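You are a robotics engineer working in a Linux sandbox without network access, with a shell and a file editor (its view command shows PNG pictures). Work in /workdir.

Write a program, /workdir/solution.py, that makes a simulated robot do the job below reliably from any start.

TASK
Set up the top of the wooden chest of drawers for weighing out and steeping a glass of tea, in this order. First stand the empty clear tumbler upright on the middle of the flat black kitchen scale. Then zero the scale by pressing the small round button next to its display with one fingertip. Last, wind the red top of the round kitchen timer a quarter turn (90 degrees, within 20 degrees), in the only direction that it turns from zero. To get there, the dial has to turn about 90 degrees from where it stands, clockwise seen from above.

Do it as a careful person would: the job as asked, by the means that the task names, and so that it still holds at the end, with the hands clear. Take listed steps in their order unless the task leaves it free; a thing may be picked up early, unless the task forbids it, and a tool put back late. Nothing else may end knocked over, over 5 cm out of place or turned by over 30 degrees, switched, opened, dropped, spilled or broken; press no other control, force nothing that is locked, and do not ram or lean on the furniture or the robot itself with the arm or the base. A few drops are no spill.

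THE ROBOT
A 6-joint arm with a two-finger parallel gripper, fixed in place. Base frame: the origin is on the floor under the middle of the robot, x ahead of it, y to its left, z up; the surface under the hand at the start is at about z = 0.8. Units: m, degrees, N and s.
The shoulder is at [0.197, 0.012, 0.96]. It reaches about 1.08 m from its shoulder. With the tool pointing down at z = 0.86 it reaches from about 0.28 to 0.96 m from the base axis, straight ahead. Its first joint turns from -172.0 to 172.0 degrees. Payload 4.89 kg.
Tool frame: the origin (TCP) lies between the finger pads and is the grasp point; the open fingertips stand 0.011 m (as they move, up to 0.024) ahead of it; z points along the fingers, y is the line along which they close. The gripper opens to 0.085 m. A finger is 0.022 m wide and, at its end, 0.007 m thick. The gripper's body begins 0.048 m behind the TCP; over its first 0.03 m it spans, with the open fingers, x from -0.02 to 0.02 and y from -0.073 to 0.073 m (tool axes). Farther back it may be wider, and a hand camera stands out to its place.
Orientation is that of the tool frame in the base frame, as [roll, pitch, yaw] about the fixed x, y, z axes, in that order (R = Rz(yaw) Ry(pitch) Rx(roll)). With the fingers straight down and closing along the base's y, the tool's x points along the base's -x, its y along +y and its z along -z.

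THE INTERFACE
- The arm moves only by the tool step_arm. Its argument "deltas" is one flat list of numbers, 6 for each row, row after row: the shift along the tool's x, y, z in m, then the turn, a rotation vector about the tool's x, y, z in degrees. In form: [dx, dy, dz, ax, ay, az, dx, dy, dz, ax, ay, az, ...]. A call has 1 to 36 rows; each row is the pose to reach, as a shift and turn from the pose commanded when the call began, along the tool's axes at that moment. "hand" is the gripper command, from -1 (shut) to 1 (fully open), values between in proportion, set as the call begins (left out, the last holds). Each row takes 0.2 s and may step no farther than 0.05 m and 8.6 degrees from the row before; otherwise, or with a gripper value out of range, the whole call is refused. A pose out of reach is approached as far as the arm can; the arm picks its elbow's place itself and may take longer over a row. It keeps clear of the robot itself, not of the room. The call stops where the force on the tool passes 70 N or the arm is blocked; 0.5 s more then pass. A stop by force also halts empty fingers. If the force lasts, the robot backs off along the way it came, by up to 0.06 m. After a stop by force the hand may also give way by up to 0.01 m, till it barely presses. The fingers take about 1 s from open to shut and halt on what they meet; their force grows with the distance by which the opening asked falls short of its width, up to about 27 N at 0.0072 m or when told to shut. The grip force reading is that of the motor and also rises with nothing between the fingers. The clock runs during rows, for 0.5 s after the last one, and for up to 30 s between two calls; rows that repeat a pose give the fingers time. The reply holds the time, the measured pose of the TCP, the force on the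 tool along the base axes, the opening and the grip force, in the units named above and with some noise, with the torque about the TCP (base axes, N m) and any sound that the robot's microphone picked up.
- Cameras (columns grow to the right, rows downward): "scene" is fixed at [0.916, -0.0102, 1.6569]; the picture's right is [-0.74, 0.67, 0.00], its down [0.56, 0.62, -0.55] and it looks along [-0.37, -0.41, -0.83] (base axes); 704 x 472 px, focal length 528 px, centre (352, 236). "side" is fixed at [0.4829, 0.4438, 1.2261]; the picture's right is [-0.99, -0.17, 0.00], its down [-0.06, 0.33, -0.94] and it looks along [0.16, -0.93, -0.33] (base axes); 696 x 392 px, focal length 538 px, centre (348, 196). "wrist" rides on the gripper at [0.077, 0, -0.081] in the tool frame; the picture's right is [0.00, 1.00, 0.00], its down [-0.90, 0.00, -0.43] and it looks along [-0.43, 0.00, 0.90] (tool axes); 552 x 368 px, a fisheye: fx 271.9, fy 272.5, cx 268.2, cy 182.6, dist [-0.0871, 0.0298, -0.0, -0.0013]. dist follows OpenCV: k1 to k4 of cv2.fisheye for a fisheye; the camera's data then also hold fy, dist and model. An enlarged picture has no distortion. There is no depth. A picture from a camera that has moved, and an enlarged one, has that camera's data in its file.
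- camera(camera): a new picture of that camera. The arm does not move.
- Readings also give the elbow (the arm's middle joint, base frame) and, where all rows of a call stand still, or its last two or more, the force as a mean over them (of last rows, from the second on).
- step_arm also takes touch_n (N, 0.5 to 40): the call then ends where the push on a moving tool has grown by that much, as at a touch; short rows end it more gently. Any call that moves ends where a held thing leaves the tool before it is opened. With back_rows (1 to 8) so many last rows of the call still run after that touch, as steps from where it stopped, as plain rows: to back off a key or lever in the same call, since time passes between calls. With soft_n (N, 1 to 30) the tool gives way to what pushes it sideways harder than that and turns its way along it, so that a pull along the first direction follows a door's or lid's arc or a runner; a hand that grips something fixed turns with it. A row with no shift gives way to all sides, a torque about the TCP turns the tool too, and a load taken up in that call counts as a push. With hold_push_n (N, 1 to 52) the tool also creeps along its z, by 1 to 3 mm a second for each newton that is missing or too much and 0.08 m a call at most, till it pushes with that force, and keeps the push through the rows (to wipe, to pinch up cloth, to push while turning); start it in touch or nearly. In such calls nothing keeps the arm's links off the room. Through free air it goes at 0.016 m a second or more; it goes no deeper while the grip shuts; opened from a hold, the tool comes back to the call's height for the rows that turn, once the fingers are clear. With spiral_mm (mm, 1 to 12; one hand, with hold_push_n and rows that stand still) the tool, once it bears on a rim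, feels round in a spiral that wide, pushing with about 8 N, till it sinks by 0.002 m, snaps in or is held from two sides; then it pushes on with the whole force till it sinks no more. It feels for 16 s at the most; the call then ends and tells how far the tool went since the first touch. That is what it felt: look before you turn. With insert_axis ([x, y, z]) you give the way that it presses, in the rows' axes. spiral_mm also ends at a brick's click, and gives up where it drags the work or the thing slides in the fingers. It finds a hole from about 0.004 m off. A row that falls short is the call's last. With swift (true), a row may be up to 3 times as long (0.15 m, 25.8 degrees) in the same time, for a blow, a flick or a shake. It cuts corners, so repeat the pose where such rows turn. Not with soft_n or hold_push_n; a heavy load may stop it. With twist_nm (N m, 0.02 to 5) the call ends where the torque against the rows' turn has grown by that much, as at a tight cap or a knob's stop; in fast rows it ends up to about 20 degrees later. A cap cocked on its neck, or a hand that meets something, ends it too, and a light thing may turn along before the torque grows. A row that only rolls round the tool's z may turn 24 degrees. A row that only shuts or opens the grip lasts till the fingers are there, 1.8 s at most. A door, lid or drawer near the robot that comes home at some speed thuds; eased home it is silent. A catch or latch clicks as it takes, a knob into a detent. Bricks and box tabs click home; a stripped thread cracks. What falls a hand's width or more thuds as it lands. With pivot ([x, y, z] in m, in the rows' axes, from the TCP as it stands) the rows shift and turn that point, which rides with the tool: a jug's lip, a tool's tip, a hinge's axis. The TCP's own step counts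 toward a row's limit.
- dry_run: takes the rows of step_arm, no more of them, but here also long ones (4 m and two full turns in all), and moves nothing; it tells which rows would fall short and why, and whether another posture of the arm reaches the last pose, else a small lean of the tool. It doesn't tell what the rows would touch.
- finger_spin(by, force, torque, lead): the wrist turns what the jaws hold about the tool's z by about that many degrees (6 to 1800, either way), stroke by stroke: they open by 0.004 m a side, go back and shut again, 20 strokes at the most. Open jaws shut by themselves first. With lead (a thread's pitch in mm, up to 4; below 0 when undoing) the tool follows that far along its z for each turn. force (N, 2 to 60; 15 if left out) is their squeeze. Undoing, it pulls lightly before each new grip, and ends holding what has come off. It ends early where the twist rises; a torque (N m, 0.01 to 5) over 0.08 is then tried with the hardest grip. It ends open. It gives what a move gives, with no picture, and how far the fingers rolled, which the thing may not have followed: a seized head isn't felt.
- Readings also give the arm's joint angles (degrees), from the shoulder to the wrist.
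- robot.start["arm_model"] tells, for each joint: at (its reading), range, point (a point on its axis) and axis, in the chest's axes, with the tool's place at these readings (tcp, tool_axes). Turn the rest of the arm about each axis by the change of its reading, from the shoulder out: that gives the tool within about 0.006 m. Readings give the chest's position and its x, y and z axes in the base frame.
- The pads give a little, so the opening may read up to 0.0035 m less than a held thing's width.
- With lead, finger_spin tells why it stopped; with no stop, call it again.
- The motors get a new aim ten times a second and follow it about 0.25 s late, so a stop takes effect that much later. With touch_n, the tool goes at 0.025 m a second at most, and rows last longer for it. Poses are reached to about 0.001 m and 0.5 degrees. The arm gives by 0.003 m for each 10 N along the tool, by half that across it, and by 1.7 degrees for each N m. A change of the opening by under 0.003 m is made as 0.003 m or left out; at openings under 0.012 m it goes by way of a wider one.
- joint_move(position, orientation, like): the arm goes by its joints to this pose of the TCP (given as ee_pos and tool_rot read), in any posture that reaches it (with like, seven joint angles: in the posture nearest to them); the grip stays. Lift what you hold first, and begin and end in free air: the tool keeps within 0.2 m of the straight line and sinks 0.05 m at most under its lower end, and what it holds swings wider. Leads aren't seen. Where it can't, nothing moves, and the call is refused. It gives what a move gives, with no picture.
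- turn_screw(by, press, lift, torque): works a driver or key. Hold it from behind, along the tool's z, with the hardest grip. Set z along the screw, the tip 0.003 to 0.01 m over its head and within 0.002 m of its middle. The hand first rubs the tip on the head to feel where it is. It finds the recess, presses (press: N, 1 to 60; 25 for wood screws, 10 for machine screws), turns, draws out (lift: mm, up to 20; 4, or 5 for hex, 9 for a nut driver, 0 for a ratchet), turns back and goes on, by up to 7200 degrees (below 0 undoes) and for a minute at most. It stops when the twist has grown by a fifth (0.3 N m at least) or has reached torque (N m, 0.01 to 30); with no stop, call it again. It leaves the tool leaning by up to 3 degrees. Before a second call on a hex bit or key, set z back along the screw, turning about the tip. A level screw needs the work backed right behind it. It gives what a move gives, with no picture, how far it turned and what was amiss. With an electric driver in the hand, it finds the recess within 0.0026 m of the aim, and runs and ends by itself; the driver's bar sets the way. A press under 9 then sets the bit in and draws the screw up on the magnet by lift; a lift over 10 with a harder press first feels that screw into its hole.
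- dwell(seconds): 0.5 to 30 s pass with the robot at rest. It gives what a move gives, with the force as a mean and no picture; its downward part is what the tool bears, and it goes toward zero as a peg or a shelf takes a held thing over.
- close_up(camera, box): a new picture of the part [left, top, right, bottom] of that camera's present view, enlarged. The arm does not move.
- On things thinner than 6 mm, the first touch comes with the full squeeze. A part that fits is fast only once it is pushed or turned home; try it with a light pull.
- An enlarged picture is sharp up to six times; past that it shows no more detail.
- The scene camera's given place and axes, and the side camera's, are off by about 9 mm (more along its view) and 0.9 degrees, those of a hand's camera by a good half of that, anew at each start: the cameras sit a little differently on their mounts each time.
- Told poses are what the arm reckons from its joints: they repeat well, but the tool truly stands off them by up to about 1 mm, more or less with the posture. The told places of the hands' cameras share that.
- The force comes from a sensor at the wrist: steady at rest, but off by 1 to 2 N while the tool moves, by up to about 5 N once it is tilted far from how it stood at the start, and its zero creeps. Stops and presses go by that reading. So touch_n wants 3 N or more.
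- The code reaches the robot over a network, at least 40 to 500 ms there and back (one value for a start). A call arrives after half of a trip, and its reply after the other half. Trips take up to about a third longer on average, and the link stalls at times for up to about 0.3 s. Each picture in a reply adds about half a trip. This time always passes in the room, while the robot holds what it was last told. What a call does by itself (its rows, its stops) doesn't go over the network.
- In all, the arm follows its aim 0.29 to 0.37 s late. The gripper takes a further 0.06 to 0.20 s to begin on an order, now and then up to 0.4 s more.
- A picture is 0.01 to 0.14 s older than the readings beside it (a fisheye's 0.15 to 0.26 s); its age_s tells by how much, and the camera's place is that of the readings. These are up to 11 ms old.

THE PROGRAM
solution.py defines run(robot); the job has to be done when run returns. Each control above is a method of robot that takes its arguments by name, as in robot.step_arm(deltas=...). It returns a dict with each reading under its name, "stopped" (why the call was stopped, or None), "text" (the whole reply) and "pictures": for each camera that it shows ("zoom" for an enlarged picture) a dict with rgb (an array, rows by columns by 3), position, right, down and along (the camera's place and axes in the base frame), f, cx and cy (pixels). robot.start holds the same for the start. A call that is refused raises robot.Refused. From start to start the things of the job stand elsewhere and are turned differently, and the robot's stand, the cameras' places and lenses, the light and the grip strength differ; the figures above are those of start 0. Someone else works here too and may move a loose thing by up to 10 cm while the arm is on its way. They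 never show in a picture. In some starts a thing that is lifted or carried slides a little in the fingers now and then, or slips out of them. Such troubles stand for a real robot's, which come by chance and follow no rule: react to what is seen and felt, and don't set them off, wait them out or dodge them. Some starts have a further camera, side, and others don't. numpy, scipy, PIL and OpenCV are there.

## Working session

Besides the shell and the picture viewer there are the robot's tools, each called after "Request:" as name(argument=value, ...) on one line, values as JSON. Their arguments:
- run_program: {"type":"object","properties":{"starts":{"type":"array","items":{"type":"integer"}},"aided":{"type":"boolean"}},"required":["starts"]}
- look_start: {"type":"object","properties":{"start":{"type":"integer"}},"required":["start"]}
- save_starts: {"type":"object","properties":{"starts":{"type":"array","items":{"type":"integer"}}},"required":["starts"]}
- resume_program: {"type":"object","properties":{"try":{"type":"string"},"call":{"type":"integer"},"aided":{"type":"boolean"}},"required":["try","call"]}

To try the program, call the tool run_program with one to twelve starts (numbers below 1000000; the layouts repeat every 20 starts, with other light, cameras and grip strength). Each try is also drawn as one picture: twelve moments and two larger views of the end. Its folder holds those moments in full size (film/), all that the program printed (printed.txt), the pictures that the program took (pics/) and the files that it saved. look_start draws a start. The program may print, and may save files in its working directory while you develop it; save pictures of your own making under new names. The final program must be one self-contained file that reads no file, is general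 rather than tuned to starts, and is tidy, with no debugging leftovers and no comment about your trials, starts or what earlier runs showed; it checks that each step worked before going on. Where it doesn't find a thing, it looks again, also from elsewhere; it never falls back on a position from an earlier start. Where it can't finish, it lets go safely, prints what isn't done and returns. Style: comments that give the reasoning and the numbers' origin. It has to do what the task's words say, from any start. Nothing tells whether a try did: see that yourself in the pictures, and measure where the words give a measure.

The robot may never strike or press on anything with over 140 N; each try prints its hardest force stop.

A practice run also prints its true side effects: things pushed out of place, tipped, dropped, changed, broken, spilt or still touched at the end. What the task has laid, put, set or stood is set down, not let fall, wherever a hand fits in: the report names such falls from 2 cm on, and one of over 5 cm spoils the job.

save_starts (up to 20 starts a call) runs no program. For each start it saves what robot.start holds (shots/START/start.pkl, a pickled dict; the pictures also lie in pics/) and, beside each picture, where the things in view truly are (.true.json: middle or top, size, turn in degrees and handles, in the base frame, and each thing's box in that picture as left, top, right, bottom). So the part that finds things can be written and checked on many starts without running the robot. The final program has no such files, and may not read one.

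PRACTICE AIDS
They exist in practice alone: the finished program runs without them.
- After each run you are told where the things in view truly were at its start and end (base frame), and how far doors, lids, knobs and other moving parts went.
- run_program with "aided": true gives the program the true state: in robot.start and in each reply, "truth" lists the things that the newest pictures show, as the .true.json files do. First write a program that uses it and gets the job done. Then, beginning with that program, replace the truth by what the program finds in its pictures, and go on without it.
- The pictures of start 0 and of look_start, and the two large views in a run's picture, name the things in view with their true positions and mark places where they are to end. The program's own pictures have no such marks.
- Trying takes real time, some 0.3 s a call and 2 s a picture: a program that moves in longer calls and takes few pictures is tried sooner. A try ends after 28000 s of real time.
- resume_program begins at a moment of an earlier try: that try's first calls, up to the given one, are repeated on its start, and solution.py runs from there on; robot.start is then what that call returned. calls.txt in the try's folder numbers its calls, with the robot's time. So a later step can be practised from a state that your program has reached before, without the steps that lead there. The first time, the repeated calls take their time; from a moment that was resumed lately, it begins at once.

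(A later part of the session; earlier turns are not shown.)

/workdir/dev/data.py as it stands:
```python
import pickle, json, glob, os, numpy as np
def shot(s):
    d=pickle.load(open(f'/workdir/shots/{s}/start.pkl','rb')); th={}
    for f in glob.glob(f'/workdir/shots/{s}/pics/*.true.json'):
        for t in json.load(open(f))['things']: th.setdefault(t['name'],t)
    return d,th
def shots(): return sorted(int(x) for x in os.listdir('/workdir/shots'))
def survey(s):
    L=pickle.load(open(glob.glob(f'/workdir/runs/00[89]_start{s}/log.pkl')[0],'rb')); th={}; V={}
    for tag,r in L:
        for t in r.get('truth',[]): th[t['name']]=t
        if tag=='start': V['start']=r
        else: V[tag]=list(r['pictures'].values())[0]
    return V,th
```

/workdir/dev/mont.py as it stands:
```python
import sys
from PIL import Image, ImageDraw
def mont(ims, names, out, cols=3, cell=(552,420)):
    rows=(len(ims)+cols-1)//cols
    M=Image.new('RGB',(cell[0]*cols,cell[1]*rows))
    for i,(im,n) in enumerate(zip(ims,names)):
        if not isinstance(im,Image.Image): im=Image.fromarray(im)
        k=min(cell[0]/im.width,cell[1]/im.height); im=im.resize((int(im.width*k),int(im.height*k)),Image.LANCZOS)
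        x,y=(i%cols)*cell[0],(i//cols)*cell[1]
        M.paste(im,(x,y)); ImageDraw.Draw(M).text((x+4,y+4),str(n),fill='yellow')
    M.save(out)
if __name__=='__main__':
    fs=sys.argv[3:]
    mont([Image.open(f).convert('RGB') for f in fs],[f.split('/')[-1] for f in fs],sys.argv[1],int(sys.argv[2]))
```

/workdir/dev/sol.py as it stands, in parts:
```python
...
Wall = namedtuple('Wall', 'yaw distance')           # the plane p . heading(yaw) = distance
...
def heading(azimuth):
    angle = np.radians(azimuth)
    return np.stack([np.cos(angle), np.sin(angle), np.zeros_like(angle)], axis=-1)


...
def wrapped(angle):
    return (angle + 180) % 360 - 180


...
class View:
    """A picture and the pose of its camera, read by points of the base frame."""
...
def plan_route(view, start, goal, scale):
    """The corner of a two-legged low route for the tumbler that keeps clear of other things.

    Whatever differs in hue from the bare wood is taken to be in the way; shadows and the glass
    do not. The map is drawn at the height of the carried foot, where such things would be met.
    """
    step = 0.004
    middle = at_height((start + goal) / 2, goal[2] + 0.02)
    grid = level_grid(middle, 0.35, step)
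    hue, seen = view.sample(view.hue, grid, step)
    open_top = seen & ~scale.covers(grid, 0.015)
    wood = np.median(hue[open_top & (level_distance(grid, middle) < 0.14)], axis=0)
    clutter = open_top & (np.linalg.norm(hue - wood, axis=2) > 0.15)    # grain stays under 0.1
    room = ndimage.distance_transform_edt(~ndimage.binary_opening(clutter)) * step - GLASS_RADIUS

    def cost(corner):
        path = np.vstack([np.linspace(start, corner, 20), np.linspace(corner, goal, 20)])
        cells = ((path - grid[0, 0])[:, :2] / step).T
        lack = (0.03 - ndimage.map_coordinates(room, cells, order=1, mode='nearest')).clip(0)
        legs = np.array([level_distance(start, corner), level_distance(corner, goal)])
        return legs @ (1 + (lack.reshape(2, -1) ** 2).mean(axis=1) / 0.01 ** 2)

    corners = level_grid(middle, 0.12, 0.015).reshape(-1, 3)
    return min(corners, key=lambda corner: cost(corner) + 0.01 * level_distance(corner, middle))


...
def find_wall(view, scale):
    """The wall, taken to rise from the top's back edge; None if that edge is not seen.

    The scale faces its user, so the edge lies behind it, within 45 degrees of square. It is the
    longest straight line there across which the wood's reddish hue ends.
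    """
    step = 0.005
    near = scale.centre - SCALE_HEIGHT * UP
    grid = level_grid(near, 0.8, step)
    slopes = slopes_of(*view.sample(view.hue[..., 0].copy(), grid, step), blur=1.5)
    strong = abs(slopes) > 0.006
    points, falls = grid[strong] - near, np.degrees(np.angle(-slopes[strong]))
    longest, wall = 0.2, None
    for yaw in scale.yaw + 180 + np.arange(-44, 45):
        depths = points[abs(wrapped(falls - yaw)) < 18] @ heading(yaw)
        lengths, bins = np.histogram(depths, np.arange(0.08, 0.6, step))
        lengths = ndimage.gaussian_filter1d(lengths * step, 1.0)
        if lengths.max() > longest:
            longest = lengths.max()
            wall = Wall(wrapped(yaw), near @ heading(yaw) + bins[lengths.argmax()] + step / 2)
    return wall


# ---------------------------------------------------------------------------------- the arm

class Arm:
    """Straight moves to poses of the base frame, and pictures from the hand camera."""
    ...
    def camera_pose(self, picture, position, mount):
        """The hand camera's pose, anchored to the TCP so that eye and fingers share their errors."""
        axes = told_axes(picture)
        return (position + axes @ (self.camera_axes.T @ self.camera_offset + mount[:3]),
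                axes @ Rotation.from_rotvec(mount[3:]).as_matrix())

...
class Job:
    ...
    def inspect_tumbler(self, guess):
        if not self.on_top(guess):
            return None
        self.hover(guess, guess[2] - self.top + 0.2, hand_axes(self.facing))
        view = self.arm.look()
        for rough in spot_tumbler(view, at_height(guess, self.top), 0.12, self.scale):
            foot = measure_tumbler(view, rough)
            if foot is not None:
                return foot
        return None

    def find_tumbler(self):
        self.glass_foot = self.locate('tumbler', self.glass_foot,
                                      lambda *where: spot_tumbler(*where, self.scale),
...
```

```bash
    _method(spy, Job, 'grip_tumbler', lambda a, r: '%s w %s z %s' % (r, spy.last['width'], spy.last['ee_pos'][2]))
    _method(spy, Job, 'carry_tumbler', lambda a, r: 'w %s at %s' % (spy.last['width'], spy.last['ee_pos']))
    _method(spy, Job, 'wind_timer', lambda a, r: r)
    t0 = _tm.process_time()
    try: _run(spy)
    except Exception: _tb.print_exc(); raise
    finally:
        _pk.dump((robot.start, spy.log), open('log.pkl', 'wb')); print('cpu %.0f s' % (_tm.process_time() - t0))
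E
cat > dev/t9.py <<'E'
import sys, time; sys.path.insert(0,'dev')
from data import *; from sol import *
np.set_printoptions(precision=1,suppress=True,linewidth=200)
cal=pickle.load(open('dev/cal.pkl','rb'))
def cv(pic,m):
    A=told_axes(pic); return View(pic,(pic['position']+A@m[:3],A@Rotation.from_rotvec(m[3:]).as_matrix()))
def e(p,q): return 'None' if p is None else '%.1f/%.1f'%((p-q)@heading(-45.)*1000,(p-q)@heading(45.)*1000)
for s in range(20,30):
    V,th=survey(s); m=cal[s][:6]; pan=np.array(th['kitchen scale pan']['top']); g=at_height(th['tumbler']['centre'],0.8); d=at_height(th['dial']['centre'],0.8)
    sc=[measure_scale(cv(V[k],m),at_height(pan,0.8)) for k in ['C0','C1','C2','C3','C4','M']]
    print(s,'scale',[e(x and x.point(PAN_AT),pan) for x in sc],[round(np.corrcoef(x.ink.ravel(),sc[0].ink.ravel())[0,1],2) for x in sc if x])
    S=sc[0]; print('   wall',[np.round(find_wall(cv(V[k],m),S) or 0,3).tolist() for k in ['C4','K1','K0','K2','M']])
    o=''
    for k in ['T0','T1','M']:
        v=cv(V[k],m); c=spot_tumbler(v,g+[0.02,0.01,0],0.12,S); r=[fit_round(v,v.logs,x,[(GLASS_RADIUS,GLASS_HEIGHT)]) for x in c]
        o+=' | '+k+' '+'; '.join('%s %.1f %.2f'%(e(x[0],g),x[1]*1000,x[2]) for x in r)
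    print('   glass',o); o=''
    for k in ['K0','K1','K2']:
        v=cv(V[k],m); c=spot_timer(v,d,0.13); r=[fit_round(v,-v.redness,x,DIAL_OUTLINE) for x in c]
        o+=' | '+k+' '+e(c[0],d)+' '+'; '.join('%s %.1f %.2f'%(e(x[0],d),x[1]*1000,x[2]) for x in r)+' mark %s'%find_mark(cv(V[k+'z'],m),r[0][0])
    print('   timer',o,th['kitchen timer']['yaw'])
    c=plan_route(cv(V['M'],m),g,pan,S); print('   route off',e(c,(g+pan)/2))
E
time python3 dev/t9.py
```

```text
20 scale ['-0.4/0.2', '-0.7/0.5', '-0.5/0.4', '-0.3/0.2', '-0.5/0.0', '-1.7/0.9'] [np.float64(1.0), np.float64(0.99), np.float64(0.99), np.float64(0.99), np.float64(0.98), np.float64(0.99)]
   wall [[-45.881, 0.964], [-41.881, 0.959], [-44.881, 0.941], [-44.881, 0.961], [-44.881, 0.966]]
   glass  | T0 -1.7/0.1 0.0 0.83 | T1 -1.0/0.2 0.6 0.79 | M -1.7/-0.1 -0.1 0.63
   timer  | K0 -4.2/4.2 -0.3/-0.4 -0.0 1.00 mark None | K1 -4.2/-0.0 -0.1/0.0 0.0 1.00 mark None | K2 -4.2/-4.2 -0.4/0.4 -0.1 1.00 mark None 36.0
   route off 0.0/0.0
21 scale ['0.7/-0.7', '0.3/-0.2', '0.3/-0.3', '0.7/-0.2', '0.8/0.3', '1.0/0.8'] [np.float64(1.0), np.float64(0.98), np.float64(0.99), np.float64(0.99), np.float64(0.99), np.float64(0.99)]
   wall [[-45.624, 0.908], [-45.624, 0.908], [-49.624, 0.884], [-43.624, 0.911], [-45.624, 0.908]]
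   glass  | T0 -0.9/0.4 -0.4 0.78 | T1 -0.6/0.6 -0.2 0.73 | M -1.0/1.5 -0.3 0.80
   timer  | K0 -4.2/4.2 0.0/0.0 -0.1 0.87 mark 106.5 | K1 -4.2/-0.0 0.3/0.4 -0.1 1.00 mark 106.5 | K2 -4.2/-4.2 0.3/0.5 -0.2 1.00 mark None -162.0
   route off 0.0/0.0
22 scale ['-0.7/-0.5', '-1.0/-0.5', '-1.0/-0.7', '-0.6/-0.4', '-0.2/-0.7', '-0.9/-0.5'] [np.float64(1.0), np.float64(0.99), np.float64(0.98), np.float64(0.98), np.float64(0.98), np.float64(0.99)]
   wall [[-42.904, 0.908], [-43.904, 0.913], [-44.904, 0.907], [-47.904, 0.909], [-44.904, 0.907]]
   glass  | T0 -2.0/-1.1 -0.5 0.90; 65.7/35.6 0.1 0.18 | T1 -1.9/-1.1 -0.6 0.64 | M -1.3/0.9 -0.5 0.53
   timer  | K0 -6.4/2.1 -0.4/-0.9 -0.1 1.00 mark None | K1 -4.2/-0.0 0.1/-0.1 -0.1 1.00 mark None | K2 -4.2/-4.2 -0.7/0.2 -0.2 1.00 mark 227.5 -43.0
   route off -21.2/-148.5
23 scale ['2.6/0.6', '2.1/0.8', '2.0/0.8', '2.1/1.1', '2.8/0.7', '1.4/1.8'] [np.float64(1.0), np.float64(0.99), np.float64(0.99), np.float64(0.99), np.float64(0.99), np.float64(0.99)]
   wall [[-43.176, 0.916], [-43.176, 0.916], [-45.176, 0.905], [-48.176, 0.901], [-45.176, 0.915]]
   glass  | T0 2.0/0.7 0.1 0.70 | T1 2.7/1.0 1.0 0.62 | M 1.3/0.7 -0.1 0.83
   timer  | K0 -2.1/2.1 2.8/-0.7 0.1 1.00 mark None | K1 0.0/0.0 4.1/0.5 0.1 1.00 mark None | K2 -2.1/-2.1 2.9/2.0 -0.0 1.00 mark 216.0 -55.0
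   route off 0.0/0.0
24 scale ['-1.0/-1.1', '-1.3/-0.9', '-1.2/-1.1', '-0.8/-0.7', '-0.5/-0.6', '-2.1/0.2'] [np.float64(1.0), np.float64(0.99), np.float64(0.99), np.float64(0.99), np.float64(0.99), np.float64(0.99)]
   wall [[-45.055, 0.85], [-45.055, 0.86], [-45.055, 0.86], [-47.055, 0.846], [-45.055, 0.86]]
   glass  | T0 -1.1/-0.6 -0.0 0.82 | T1 -0.4/-0.6 0.3 0.66 | M -1.3/-1.0 0.4 0.67
   timer  | K0 -6.4/2.1 -1.5/-1.0 -0.1 0.87 mark None | K1 -4.2/-0.0 -0.9/-0.4 -0.1 1.00 mark None | K2 -4.2/-4.2 -1.2/0.4 -0.1 0.78 mark None 47.0
   route off -21.2/-106.1
25 scale ['0.9/0.4', '0.5/0.7', '0.8/0.2', '1.0/0.1', '1.0/0.6', '0.2/1.1'] [np.float64(1.0), np.float64(0.98), np.float64(0.99), np.float64(0.99), np.float64(0.99), np.float64(0.99)]
   wall [[-45.09, 0.911], [-44.09, 0.917], [-44.09, 0.917], [-43.09, 0.912], [-45.09, 0.921]]
   glass  | T0 0.4/0.6 0.1 0.86 | T1 0.8/0.5 0.7 0.81 | M -0.1/0.9 0.1 0.73
   timer  | K0 -2.1/2.1 1.2/-0.6 -0.1 0.94 mark 103.0 | K1 -4.2/-0.0 1.6/-0.1 -0.1 0.99 mark 102.5 | K2 -2.1/-2.1 1.5/0.8 -0.2 0.86 mark None -166.0
   route off -21.2/-63.6
26 scale ['0.9/0.6', '0.5/1.0', '0.3/0.8', '0.6/1.1', '1.0/1.2', '-0.2/0.9'] [np.float64(1.0), np.float64(0.99), np.float64(0.98), np.float64(0.99), np.float64(0.98), np.float64(0.99)]
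   wall [[-43.84, 0.922], [-44.84, 0.91], [-43.84, 0.917], [-42.84, 0.908], [-44.84, 0.91]]
   glass  | T0 0.4/0.1 -0.4 0.76; 85.9/-18.6 0.2 0.23 | T1 0.1/0.2 -0.4 0.71 | M 1.4/0.6 0.2 0.58
   timer  | K0 -2.1/2.1 1.2/-0.2 -0.1 0.71 mark None | K1 -4.2/-0.0 0.5/0.8 -0.2 0.81 mark None | K2 -2.1/-2.1 0.1/1.1 -0.2 0.64 mark 211.0 -59.0
   route off -31.8/10.6
27 scale ['0.6/-1.0', '0.2/-1.1', '0.4/-1.0', '0.7/-1.0', '0.6/-0.9', '1.6/-0.8'] [np.float64(1.0), np.float64(1.0), np.float64(0.99), np.float64(0.99), np.float64(0.99), np.float64(1.0)]
   wall [[-44.237, 0.891], [-42.237, 0.908], [-46.237, 0.903], [-49.237, 0.888], [-44.237, 0.901]]
   glass  | T0 -0.2/-0.0 -0.9 0.99 | T1 -1.2/0.2 -1.1 0.69 | M 2.2/2.3 -0.9 1.00
   timer  | K0 -4.2/4.2 -0.3/0.6 -0.3 1.00 mark 134.5 | K1 -6.4/-2.1 -0.5/-0.8 -0.3 1.00 mark 134.5 | K2 -4.2/-4.2 0.2/-1.2 -0.4 1.00 mark 135.5 -134.0
   route off -31.8/-53.0
28 scale ['-1.2/-2.1', '-1.4/-1.5', '-1.2/-1.0', '-0.9/-1.7', '-1.8/-1.6', '-0.4/-1.7'] [np.float64(1.0), np.float64(0.98), np.float64(0.99), np.float64(0.99), np.float64(0.99), np.float64(0.99)]
   wall [[-44.549, 0.907], [-44.549, 0.907], [-45.549, 0.901], [-46.549, 0.899], [-45.549, 0.906]]
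   glass  | T0 -2.6/-0.4 -0.8 0.91 | T1 -2.9/-0.1 -1.1 0.92 | M -1.6/1.9 -0.3 0.80
   timer  | K0 -6.4/2.1 -1.5/-0.4 -0.3 0.99 mark None | K1 -8.5/-0.0 -2.4/-1.1 -0.3 1.00 mark None | K2 -6.4/-6.4 -2.1/-2.2 -0.3 0.89 mark None -8.0
   route off 0.0/0.0
29 scale ['-0.4/-1.7', '-0.6/-1.4', '-0.7/-1.4', '-0.3/-1.0', '-0.1/-0.8', '0.0/-0.6'] [np.float64(1.0), np.float64(0.98), np.float64(0.99), np.float64(0.99), np.float64(0.98), np.float64(0.99)]
   wall [[-47.464, 0.912], [-44.464, 0.914], [-48.464, 0.89], [-40.464, 0.921], [-46.464, 0.908]]
   glass  | T0 -2.0/-1.3 -0.3 0.86; 74.6/-6.6 -0.0 0.26 | T1 -1.9/-0.8 -0.2 0.66 | M -2.1/-0.1 0.2 0.67
   timer  | K0 -4.2/-0.0 -0.6/-2.5 -0.1 0.96 mark 33.5 | K1 -6.4/-2.1 -0.0/-1.7 -0.2 0.96 mark None | K2 -4.2/-4.2 -0.4/-0.9 -0.2 1.00 mark None 128.0
   route off -10.6/-116.7
real	0m35.375s
user	0m34.642s
sys	0m0.443s
```

```bash
cd /workdir; python3 - <<'E'
s=open('dev/sol.py').read()
old=s[s.index("    strong = abs(slopes) > 0.006"):s.index("# ---------------------------------------------------------------------------------- the arm")]
new='''    steepness = abs(slopes)
    # Only the crest of each slope counts, so that a line's length is the number of its cells.
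    across = np.array([slopes.real, slopes.imag]) / (steepness + 1e-9)
    crest = steepness > 0.006
    for sign in (-1, 1):
        cells = np.indices(steepness.shape) + sign * across
        crest &= steepness >= ndimage.map_coordinates(steepness, cells, order=1)
    points, falls = grid[crest] - near, np.degrees(np.angle(-slopes[crest]))
    longest, wall = 0.15, None
    for yaw in scale.yaw + 180 + np.arange(-44, 44.1, 0.5):
        depths = points[abs(wrapped(falls - yaw)) < 18] @ heading(yaw)
        counts, bins = np.histogram(depths, np.arange(0.08, 0.6, 0.001))
        lengths = np.convolve(counts, np.hanning(15), 'same') * step
        if lengths.max() > longest:
            longest = lengths.max()
            wall = Wall(wrapped(yaw), near @ heading(yaw) + bins[lengths.argmax()])
    return wall


'''
s=s.replace(old,new).replace("axis=2) > 0.15)    # grain stays under 0.1","axis=2) > 0.11)    # grain stays under 0.08")
open('dev/sol.py','w').write(s)
E
python3 dev/t9.py | grep -E "wall|route"; cat dev/sol.py dev/dbg.py > solution.py
```

```text
   wall [[-44.881, 0.961], [-44.381, 0.957], [-36.381, 0.909], [-44.381, 0.957], [-44.881, 0.959]]
   route off 0.0/0.0
   wall [[-45.624, 0.904], [-45.624, 0.902], [-43.124, 0.827], [-60.124, 0.634], [-45.124, 0.906]]
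   route off -21.2/-84.9
   wall [[-44.904, 0.907], [-44.904, 0.907], [-44.904, 0.908], [-58.904, 0.716], [-44.904, 0.907]]
   route off -21.2/-148.5
   wall [[-45.176, 0.914], [-45.176, 0.909], [-45.176, 0.909], [-50.676, 0.791], [-45.176, 0.912]]
   route off -31.8/-74.2
   wall [[-44.555, 0.856], [-44.555, 0.856], [-44.555, 0.857], [-59.055, 0.625], [-45.055, 0.856]]
   route off -10.6/-116.7
   wall [[-45.09, 0.915], [-45.09, 0.909], [-45.09, 0.91], [-45.59, 0.906], [-45.09, 0.912]]
   route off -10.6/-74.2
   wall [[-44.34, 0.909], [-44.34, 0.908], [-44.34, 0.909], [-44.34, 0.908], [-44.84, 0.909]]
   route off -21.2/21.2
   wall [[-45.237, 0.892], [-45.237, 0.902], [-45.237, 0.902], [-45.237, 0.904], [-45.237, 0.899]]
   route off -42.4/-63.6
   wall [[-45.049, 0.895], [-45.049, 0.9], [-46.049, 0.898], [-45.549, 0.899], [-45.049, 0.899]]
   route off -0.0/-169.7
   wall [[-44.964, 0.908], [-45.464, 0.904], [-44.964, 0.906], [-45.464, 0.903], [-45.464, 0.907]]
   route off -10.6/-137.9
```

```bash
cd /workdir; python3 - <<'E'
s=open('dev/sol.py').read()
s=s.replace("""            if foot is not None:
                self.wall = find_wall(view, self.scale) or self.wall
                return foot
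""","""            if foot is not None:
                wall = find_wall(view, self.scale)      # now seen right behind the timer
                if wall and abs(wall.distance - self.wall.distance) < 0.02:
                    self.wall = wall
                return foot
""")
open('dev/sol.py','w').write(s)
E
cat dev/sol.py dev/dbg.py > solution.py
```

```text
(no output)
```

Request:
run_program(starts=[20,28], aided=true)

```text
start 20: the program ran to its end; ended at 192 s after 88 calls; force stops 0; side effects: none; picture: runs/011_start20/film.png
truly, at the start (base frame, m): tumbler middle [0.589, -0.305, 0.846], turned -71.0 degrees; kitchen scale pan top [0.753, -0.231, 0.818], turned -135.0 degrees; kitchen scale tare button middle [0.641, -0.196, 0.819], slid to -0.0 (shut 0.0, open 0.002); dial middle [0.942, -0.376, 0.848], turned to 0.0 degrees (shut 0.0, open 355.0); kitchen scale middle [0.74, -0.218, 0.809], turned -135.0 degrees
truly, at the end (base frame, m): tumbler middle [0.754, -0.23, 0.864], turned -71.0 degrees; kitchen scale pan top [0.753, -0.231, 0.818], turned -135.0 degrees; kitchen scale tare button middle [0.641, -0.196, 0.819], slid to -0.0 (shut 0.0, open 0.002); dial middle [0.942, -0.376, 0.848], turned to 0.0 degrees (shut 0.0, open 355.0); index card middle [0.495, -0.707, 0.8], turned -45.0 degrees; microfibre cloth middle [0.317, -0.623, 0.803], its own corners [[0.313, -0.44, 0.803], [0.139, -0.62, 0.803], [0.319, -0.797, 0.803], [0.492, -0.617, 0.804]], 100% lying open; coaster middle [0.395, -0.833, 0.803], turned -45.0 degrees; ink pad middle [0.627, -0.529, 0.808], turned -135.0 degrees; lid middle [0.261, -0.925, 1.01], turned -45.0 degrees; top chest drawer middle [0.436, -0.507, 0.679], slid to 0.0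 (shut 0.0, open 0.343); water bottle middle [0.261, -0.925, 0.906], turned -45.0 degrees; rubber stamp middle [0.726, -0.459, 0.839], turned -135.0 degrees
truly, parts that move: kitchen scale tare button slides from 0 (shut) to 2 (open) mm: -0 at the start, -0 to -0 on the way, -0 at the end; dial turns from 0 (shut) to 355 (open) degrees: 0 at the start, 0 to 0 on the way, 0 at the end; top chest drawer slides from 0 (shut) to 343 (open) mm: 0 at the start, 0 to 0 on the way, 0 at the end; second chest drawer slides from 0 (shut) to 343 (open) mm: 0 at the start, 0 to 0 on the way, 0 at the end
  [3] measure_scale: err fwd -1.8 lat -1.9 yaw -224.8
  [5] measure_scale: err fwd 1.3 lat -2.5 yaw -224.9
  [7] measure_scale: err fwd 1.1 lat -2.5 yaw -224.9
  [9] measure_scale: err fwd -1.6 lat 3.0 yaw -224.8
  [11] measure_scale: err fwd -2.2 lat 2.7 yaw -225.1
  [13] measure_scale: err fwd -3.4 lat -0.8 yaw -224.9
[13] t=29 calibrate: 0.8173766388856802 n=5 mount [0.7 2.1 2. ] [-0.06  0.19  0.05]
  [14] find_wall: [-44.77    0.962]
  [16] measure_scale: err fwd 0.6 lat 1.2 yaw -224.7
  [19] fit_round: err fwd -0.6 lat 0.9 excess 0.1 share 0.72
  [21] measure_scale: err fwd -0.1 lat 1.5 yaw -224.8
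  [21] plan_route: start [ 0.5892 -0.3039] corner [ 0.6716 -0.2669] goal [ 0.754  -0.2299]
  [23] fit_round: err fwd -0.7 lat 0.9 excess 0.3 share 0.81
[26] t=54 grip_tumbler: True w 0.0775 z 0.8691
      ## tumbler moved by [0.    0.    0.038] to [ 0.589 -0.304  0.884] tilt 0
      ## tumbler moved by [0.082 0.037 0.   ] to [ 0.671 -0.267  0.884] tilt 0
      ## tumbler moved by [0.069 0.051 0.   ] to [ 0.74  -0.216  0.884] tilt 0
  [30] measure_scale: err fwd -0.4 lat 1.0 yaw -224.8
      ## tumbler moved by [ 0.013 -0.014  0.   ] to [ 0.753 -0.23   0.884] tilt 0
[31] t=65 carry_tumbler: w 0.0775 at [0.7534, -0.2299, 0.9068]
      ## tumbler moved by [ 0.001  0.    -0.02 ] to [ 0.754 -0.23   0.864] tilt 0
    [32] t=69 [0.7538, -0.2297, 0.8869] w 0.0775 F [0.3, -0.1, -2.2] ['stopped in row 17: the force on the tool changed by as much as was asked; the commanded pose now lies on the r']
  [53] fit_round: err fwd 126.4 lat -628.3 excess -0.6 share 0.27
    [63] t=132 [0.095, -0.4379, 1.0966] w 0.0852 F [0.6, -0.7, 0.2] ["out of reach, approached as far as the arm can: row 12 (row 12: the arm would meet the robot's body; short by "]
Stopped: the tumbler was not found. Not done: stand the tumbler on the scale; zero the scale; wind the timer
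cpu 22 s

start 28: the program ran to its end; ended at 159 s after 88 calls; force stops 0; side effects: none; picture: runs/011_start28/film.png
truly, at the start (base frame, m): tumbler middle [0.427, -0.307, 0.846], turned -164.0 degrees; kitchen scale pan top [0.754, -0.216, 0.818], turned -135.0 degrees; kitchen scale tare button middle [0.641, -0.181, 0.819], slid to -0.0 (shut 0.0, open 0.002); dial middle [0.845, -0.338, 0.848], turned to 0.0 degrees (shut 0.0, open 355.0); kitchen scale middle [0.741, -0.203, 0.809], turned -135.0 degrees; ink pad middle [0.628, -0.514, 0.808], turned -135.0 degrees; microfibre cloth middle [0.317, -0.552, 0.803], its own corners [[0.313, -0.369, 0.803], [0.139, -0.549, 0.803], [0.319, -0.726, 0.803], [0.492, -0.546, 0.804]], 100% lying open; rubber stamp middle [0.727, -0.444, 0.839], turned -135.0 degrees; top chest drawer middle [0.436, -0.436, 0.679], slid to 0.0 (shut 0.0, open 0.343)
truly, at the end (base frame, m): tumbler middle [0.754, -0.218, 0.864], turned -168.0 degrees; kitchen scale pan top [0.754, -0.216, 0.818], turned -135.0 degrees; kitchen scale tare button middle [0.641, -0.181, 0.819], slid to -0.0 (shut 0.0, open 0.002); dial middle [0.845, -0.338, 0.848], turned to 0.0 degrees (shut 0.0, open 355.0); index card middle [0.495, -0.636, 0.8], turned -45.0 degrees; coaster middle [0.395, -0.762, 0.803], turned -45.0 degrees; microfibre cloth middle [0.317, -0.552, 0.803], its own corners [[0.313, -0.369, 0.803], [0.139, -0.549, 0.803], [0.319, -0.726, 0.803], [0.492, -0.546, 0.804]], 100% lying open; lid middle [0.261, -0.854, 1.01], turned -45.0 degrees; ink pad middle [0.628, -0.514, 0.808], turned -135.0 degrees; water bottle middle [0.261, -0.854, 0.906], turned -45.0 degrees; rubber stamp middle [0.727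, -0.444, 0.839], turned -135.0 degrees; top chest drawer middle [0.436, -0.436, 0.679], slid to 0.0 (shut 0.0, open 0.343)
truly, parts that move: kitchen scale tare button slides from 0 (shut) to 2 (open) mm: -0 at the start, -0 to -0 on the way, -0 at the end; dial turns from 0 (shut) to 355 (open) degrees: 0 at the start, 0 to 0 on the way, 0 at the end; top chest drawer slides from 0 (shut) to 343 (open) mm: 0 at the start, 0 to 0 on the way, 0 at the end; second chest drawer slides from 0 (shut) to 343 (open) mm: 0 at the start, 0 to 0 on the way, 0 at the end
  [3] measure_scale: err fwd -2.9 lat -0.2 yaw -225.5
  [5] measure_scale: err fwd -4.7 lat -2.4 yaw -225.6
  [7] measure_scale: err fwd -4.1 lat -1.8 yaw -225.4
  [9] measure_scale: err fwd 2.1 lat -0.1 yaw -225.5
  [11] measure_scale: err fwd 2.9 lat -0.1 yaw -225.6
  [13] measure_scale: err fwd -2.1 lat 0.1 yaw -226.0
[13] t=24 calibrate: 0.8178076383969752 n=5 mount [-1.9  0.1 -1.8] [-0.24 -0.33 -0.29]
  [14] find_wall: [-44.959   0.895]
  [16] measure_scale: err fwd -0.0 lat -1.5 yaw -225.1
  [19] fit_round: err fwd -1.7 lat -1.5 excess -0.8 share 0.96
  [21] measure_scale: err fwd 0.4 lat -2.5 yaw -225.5
  [21] plan_route: start [ 0.4248 -0.3068] corner [ 0.4686 -0.3374] goal [ 0.7525 -0.2181]
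  [23] fit_round: err fwd -1.7 lat -1.3 excess -0.9 share 0.97
      ## tumbler moved by [0.066 0.006 0.   ] to [ 0.493 -0.301  0.846] tilt 0
    [25] t=41 [0.4253, -0.3071, 0.9022] w 0.085 F [-0.9, 0.7, 1.5] ['stopped in row 4: the force on the tool changed by as much as was asked; the commanded pose now lies on the ro']
[25] t=41 grip_tumbler: False w 0.085 z 0.9022
  [29] fit_round: err fwd -2.4 lat -2.1 excess -0.6 share 0.87
  [31] measure_scale: err fwd 0.5 lat -2.3 yaw -225.5
  [31] plan_route: start [ 0.4898 -0.3008] corner [ 0.5013 -0.3044] goal [ 0.7527 -0.218 ]
  [33] fit_round: err fwd -1.6 lat -1.2 excess -0.9 share 0.96
[36] t=59 grip_tumbler: True w 0.0788 z 0.8705
      ## tumbler moved by [0.    0.    0.037] to [ 0.492 -0.302  0.883] tilt 0
      ## tumbler moved by [ 0.01  -0.003  0.   ] to [ 0.502 -0.305  0.883] tilt 0
      ## tumbler moved by [0.237 0.101 0.   ] to [ 0.739 -0.204  0.883] tilt 0
  [40] measure_scale: err fwd 0.8 lat -1.6 yaw -225.4
      ## tumbler moved by [ 0.015 -0.014  0.   ] to [ 0.754 -0.218  0.883] tilt 0
[41] t=69 carry_tumbler: w 0.0788 at [0.7533, -0.2185, 0.9075]
      ## tumbler moved by [ 0.     0.    -0.019] to [ 0.754 -0.218  0.864] tilt 0
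    [42] t=73 [0.7534, -0.2185, 0.8884] w 0.0788 F [-0.4, 1.0, -1.5] ['stopped in row 16: the force on the tool changed by as much as was asked; the commanded pose now lies on the r']
    [67] t=115 [0.0285, -0.4902, 1.0959] w 0.085 F [-0.4, -0.2, 0.3] ["out of reach, approached as far as the arm can: row 13 (row 13: the arm would meet the robot's body; short by "]
Stopped: the tumbler was not found. Not done: stand the tumbler on the scale; zero the scale; wind the timer
cpu 23 s
```

```bash
cd /workdir; ls runs/011_start28/pics | tr '\n' ' '; cat > dev/lg.py <<'E'
import pickle, glob, sys, numpy as np
sys.path.insert(0,'/workdir/dev')
from sol import *
class Fake: pass
def load(run):
    start,log=pickle.load(open(glob.glob(f'/workdir/runs/{run}/log.pkl')[0],'rb')); return start,{e[0]:e for e in log}
def view(start,e,mount):
    r=Fake(); r.start=start; a=Arm(r); pic=list(e[3]['pictures'].values())[0]
    if e[2].get('camera')!='wrist': return View(pic)
    return View(pic,a.camera_pose(pic,np.array(e[5]),np.asarray(mount)))
def mount(run):
    import re
    t=open(glob.glob(f'/workdir/runs/{run}/printed.txt')[0]).read(); m=re.findall(r'mount \[(.*?)\] \[(.*?)\]',t)[-1]
    return np.r_[np.array(m[0].split(),float)/1000,np.radians(np.array(m[1].split(),float))]
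E
python3 dev/mont.py pics/a.png 3 runs/011_start20/pics/0{30,36,37,38}_*.png runs/011_start28/pics/0{46,47}_*.png
```

```text
000_scene.json 000_scene.png 000_side.json 000_side.png 000_wrist.json 000_wrist.png 001_scene.json 001_scene.png 004_wrist.json 004_wrist.png 006_wrist.json 006_wrist.png 009_wrist.json 009_wrist.png 012_wrist.json 012_wrist.png 014_wrist.json 014_wrist.png 017_wrist.json 017_wrist.png 018_wrist.json 018_wrist.png 020_wrist.json 020_wrist.png 021_scene.json 021_scene.png 023_wrist.json 023_wrist.png 026_wrist.json 026_wrist.png 028_wrist.json 028_wrist.png 035_wrist.json 035_wrist.png 038_wrist.json 038_wrist.png 040_wrist.json 040_wrist.png 049_wrist.json 049_wrist.png 057_wrist.json 057_wrist.png 059_scene.json 059_scene.png 061_wrist.json 061_wrist.png 064_wrist.json 064_wrist.png 065_side.json 065_side.png 067_wrist.json 067_wrist.png 068_scene.json 068_scene.png 070_wrist.json 070_wrist.png 073_wrist.json 073_wrist.png 075_wrist.json 075_wrist.png 076_scene.json 076_scene.png 078_wrist.json 078_wrist.png 081_wrist.json 081_wrist.png 083_wrist.json 083_wrist.png 084_scene.json 084_scene.png 086_wrist.json 086_wrist.png 089_wrist.json 089_wrist.png 092_wrist.json 092_wrist.png 093_scene.json 093_scene.png 095_wrist.json 095_wrist.png 098_wrist.json 098_wrist.png 100_wrist.json 100_wrist.png 101_scene.json 101_scene.png 103_wrist.json 103_wrist.png 106_wrist.json 106_wrist.png Traceback (most recent call last):
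  File "/workdir/dev/mont.py", line 14, in <module>
    mont([Image.open(f).convert('RGB') for f in fs],[f.split('/')[-1] for f in fs],sys.argv[1],int(sys.argv[2]))
          ~~~~~~~~~~^^^
    fp = builtins.open(filename, "rb")
FileNotFoundError: [Errno 2] No such file or directory: 'runs/011_start20/pics/030_*.png'
```

View /workdir/pics/a.png

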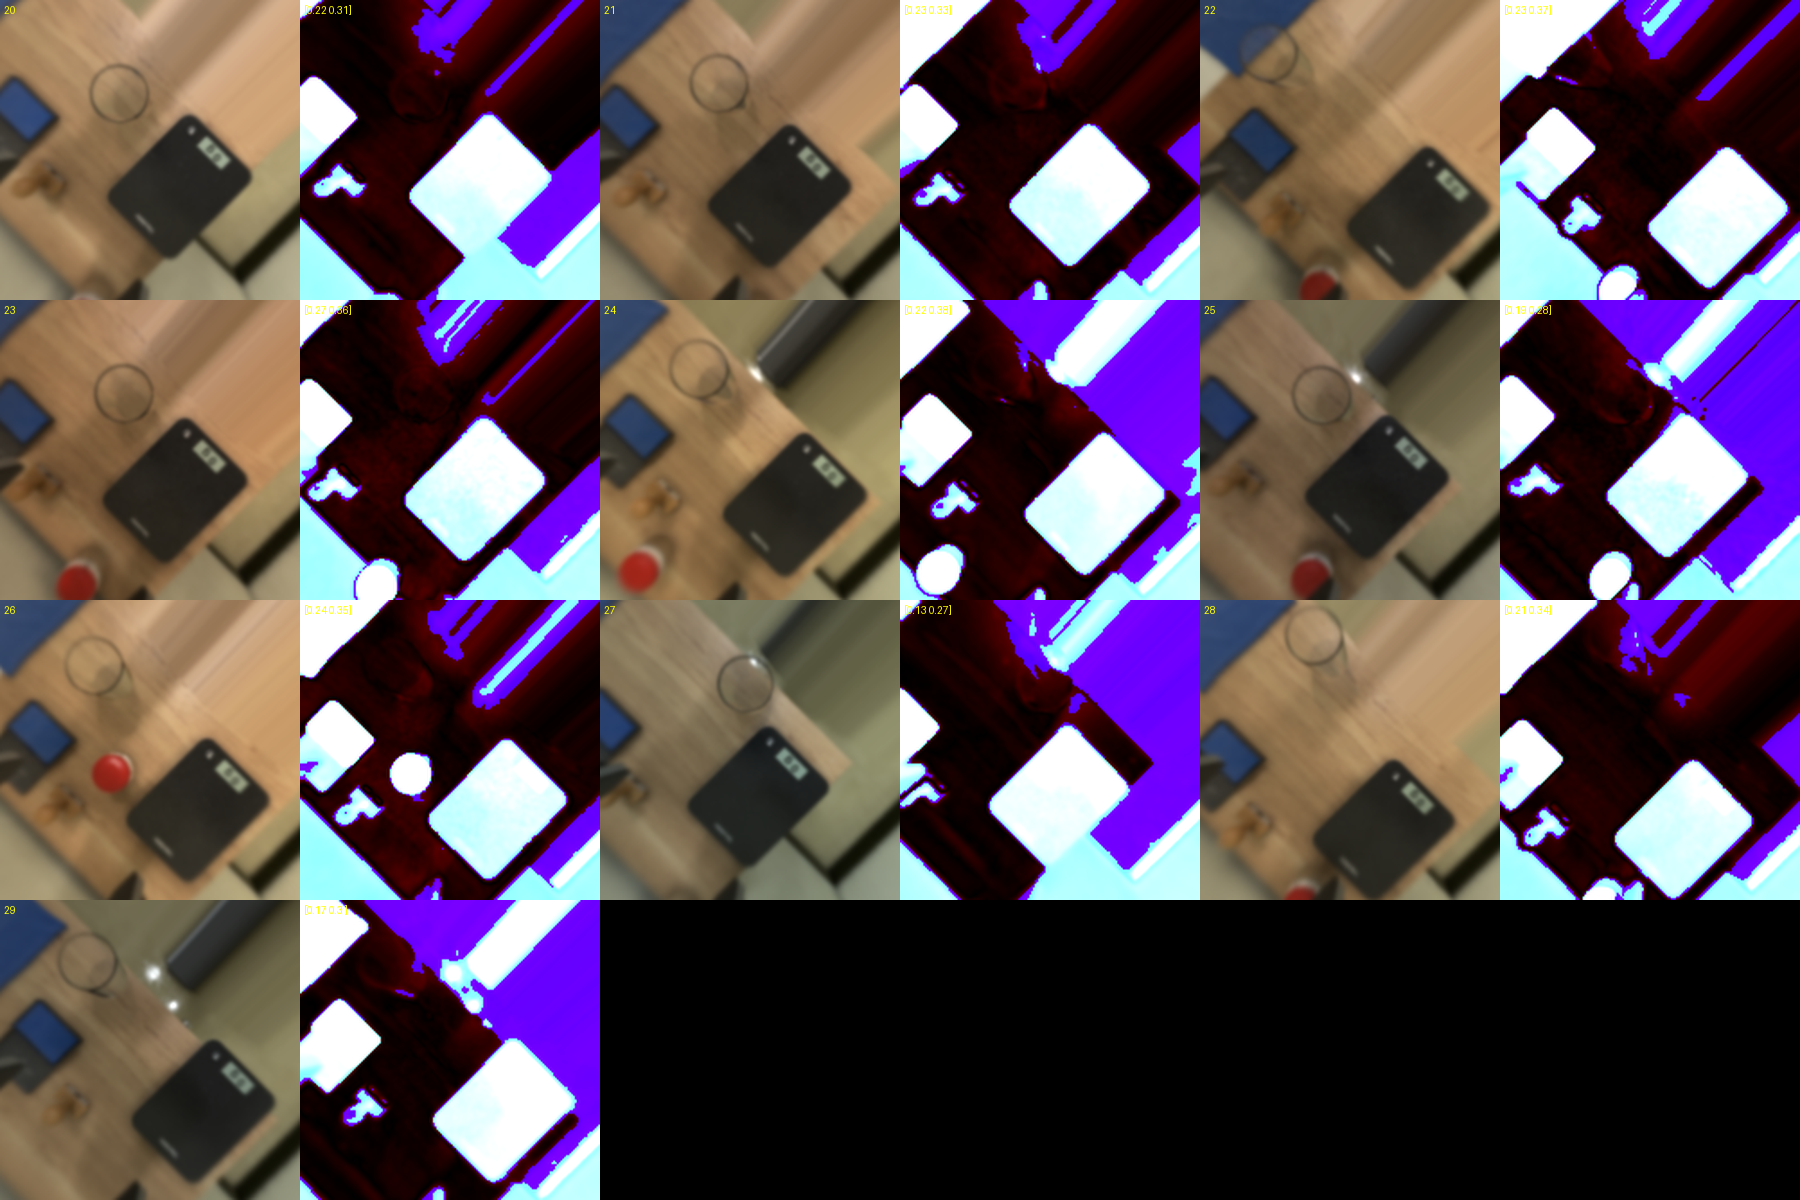

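```bash
cd /workdir; cat > dev/show.py <<'E'
import sys; sys.path.insert(0,'/workdir/dev')
from lg import *; from mont import mont
# usage: show.py cols gamma run:call,call ...
ims=[];names=[]; g=float(sys.argv[2])
for a in sys.argv[3:]:
    run,cs=a.split(':'); start,L=load(run)
    for c in cs.split(','):
        e=L[int(c)]; im=list(e[3]['pictures'].values())[0]['rgb']; ims.append((255*(im/255)**g).astype(np.uint8)); names.append(f'{run} {c}')
mont(ims,names,'/workdir/pics/a.png',int(sys.argv[1]),(552,368))
E
python3 dev/show.py 3 0.7 011_start20:30,36,37 011_start28:40,46,47
```

```text
(no output)
```

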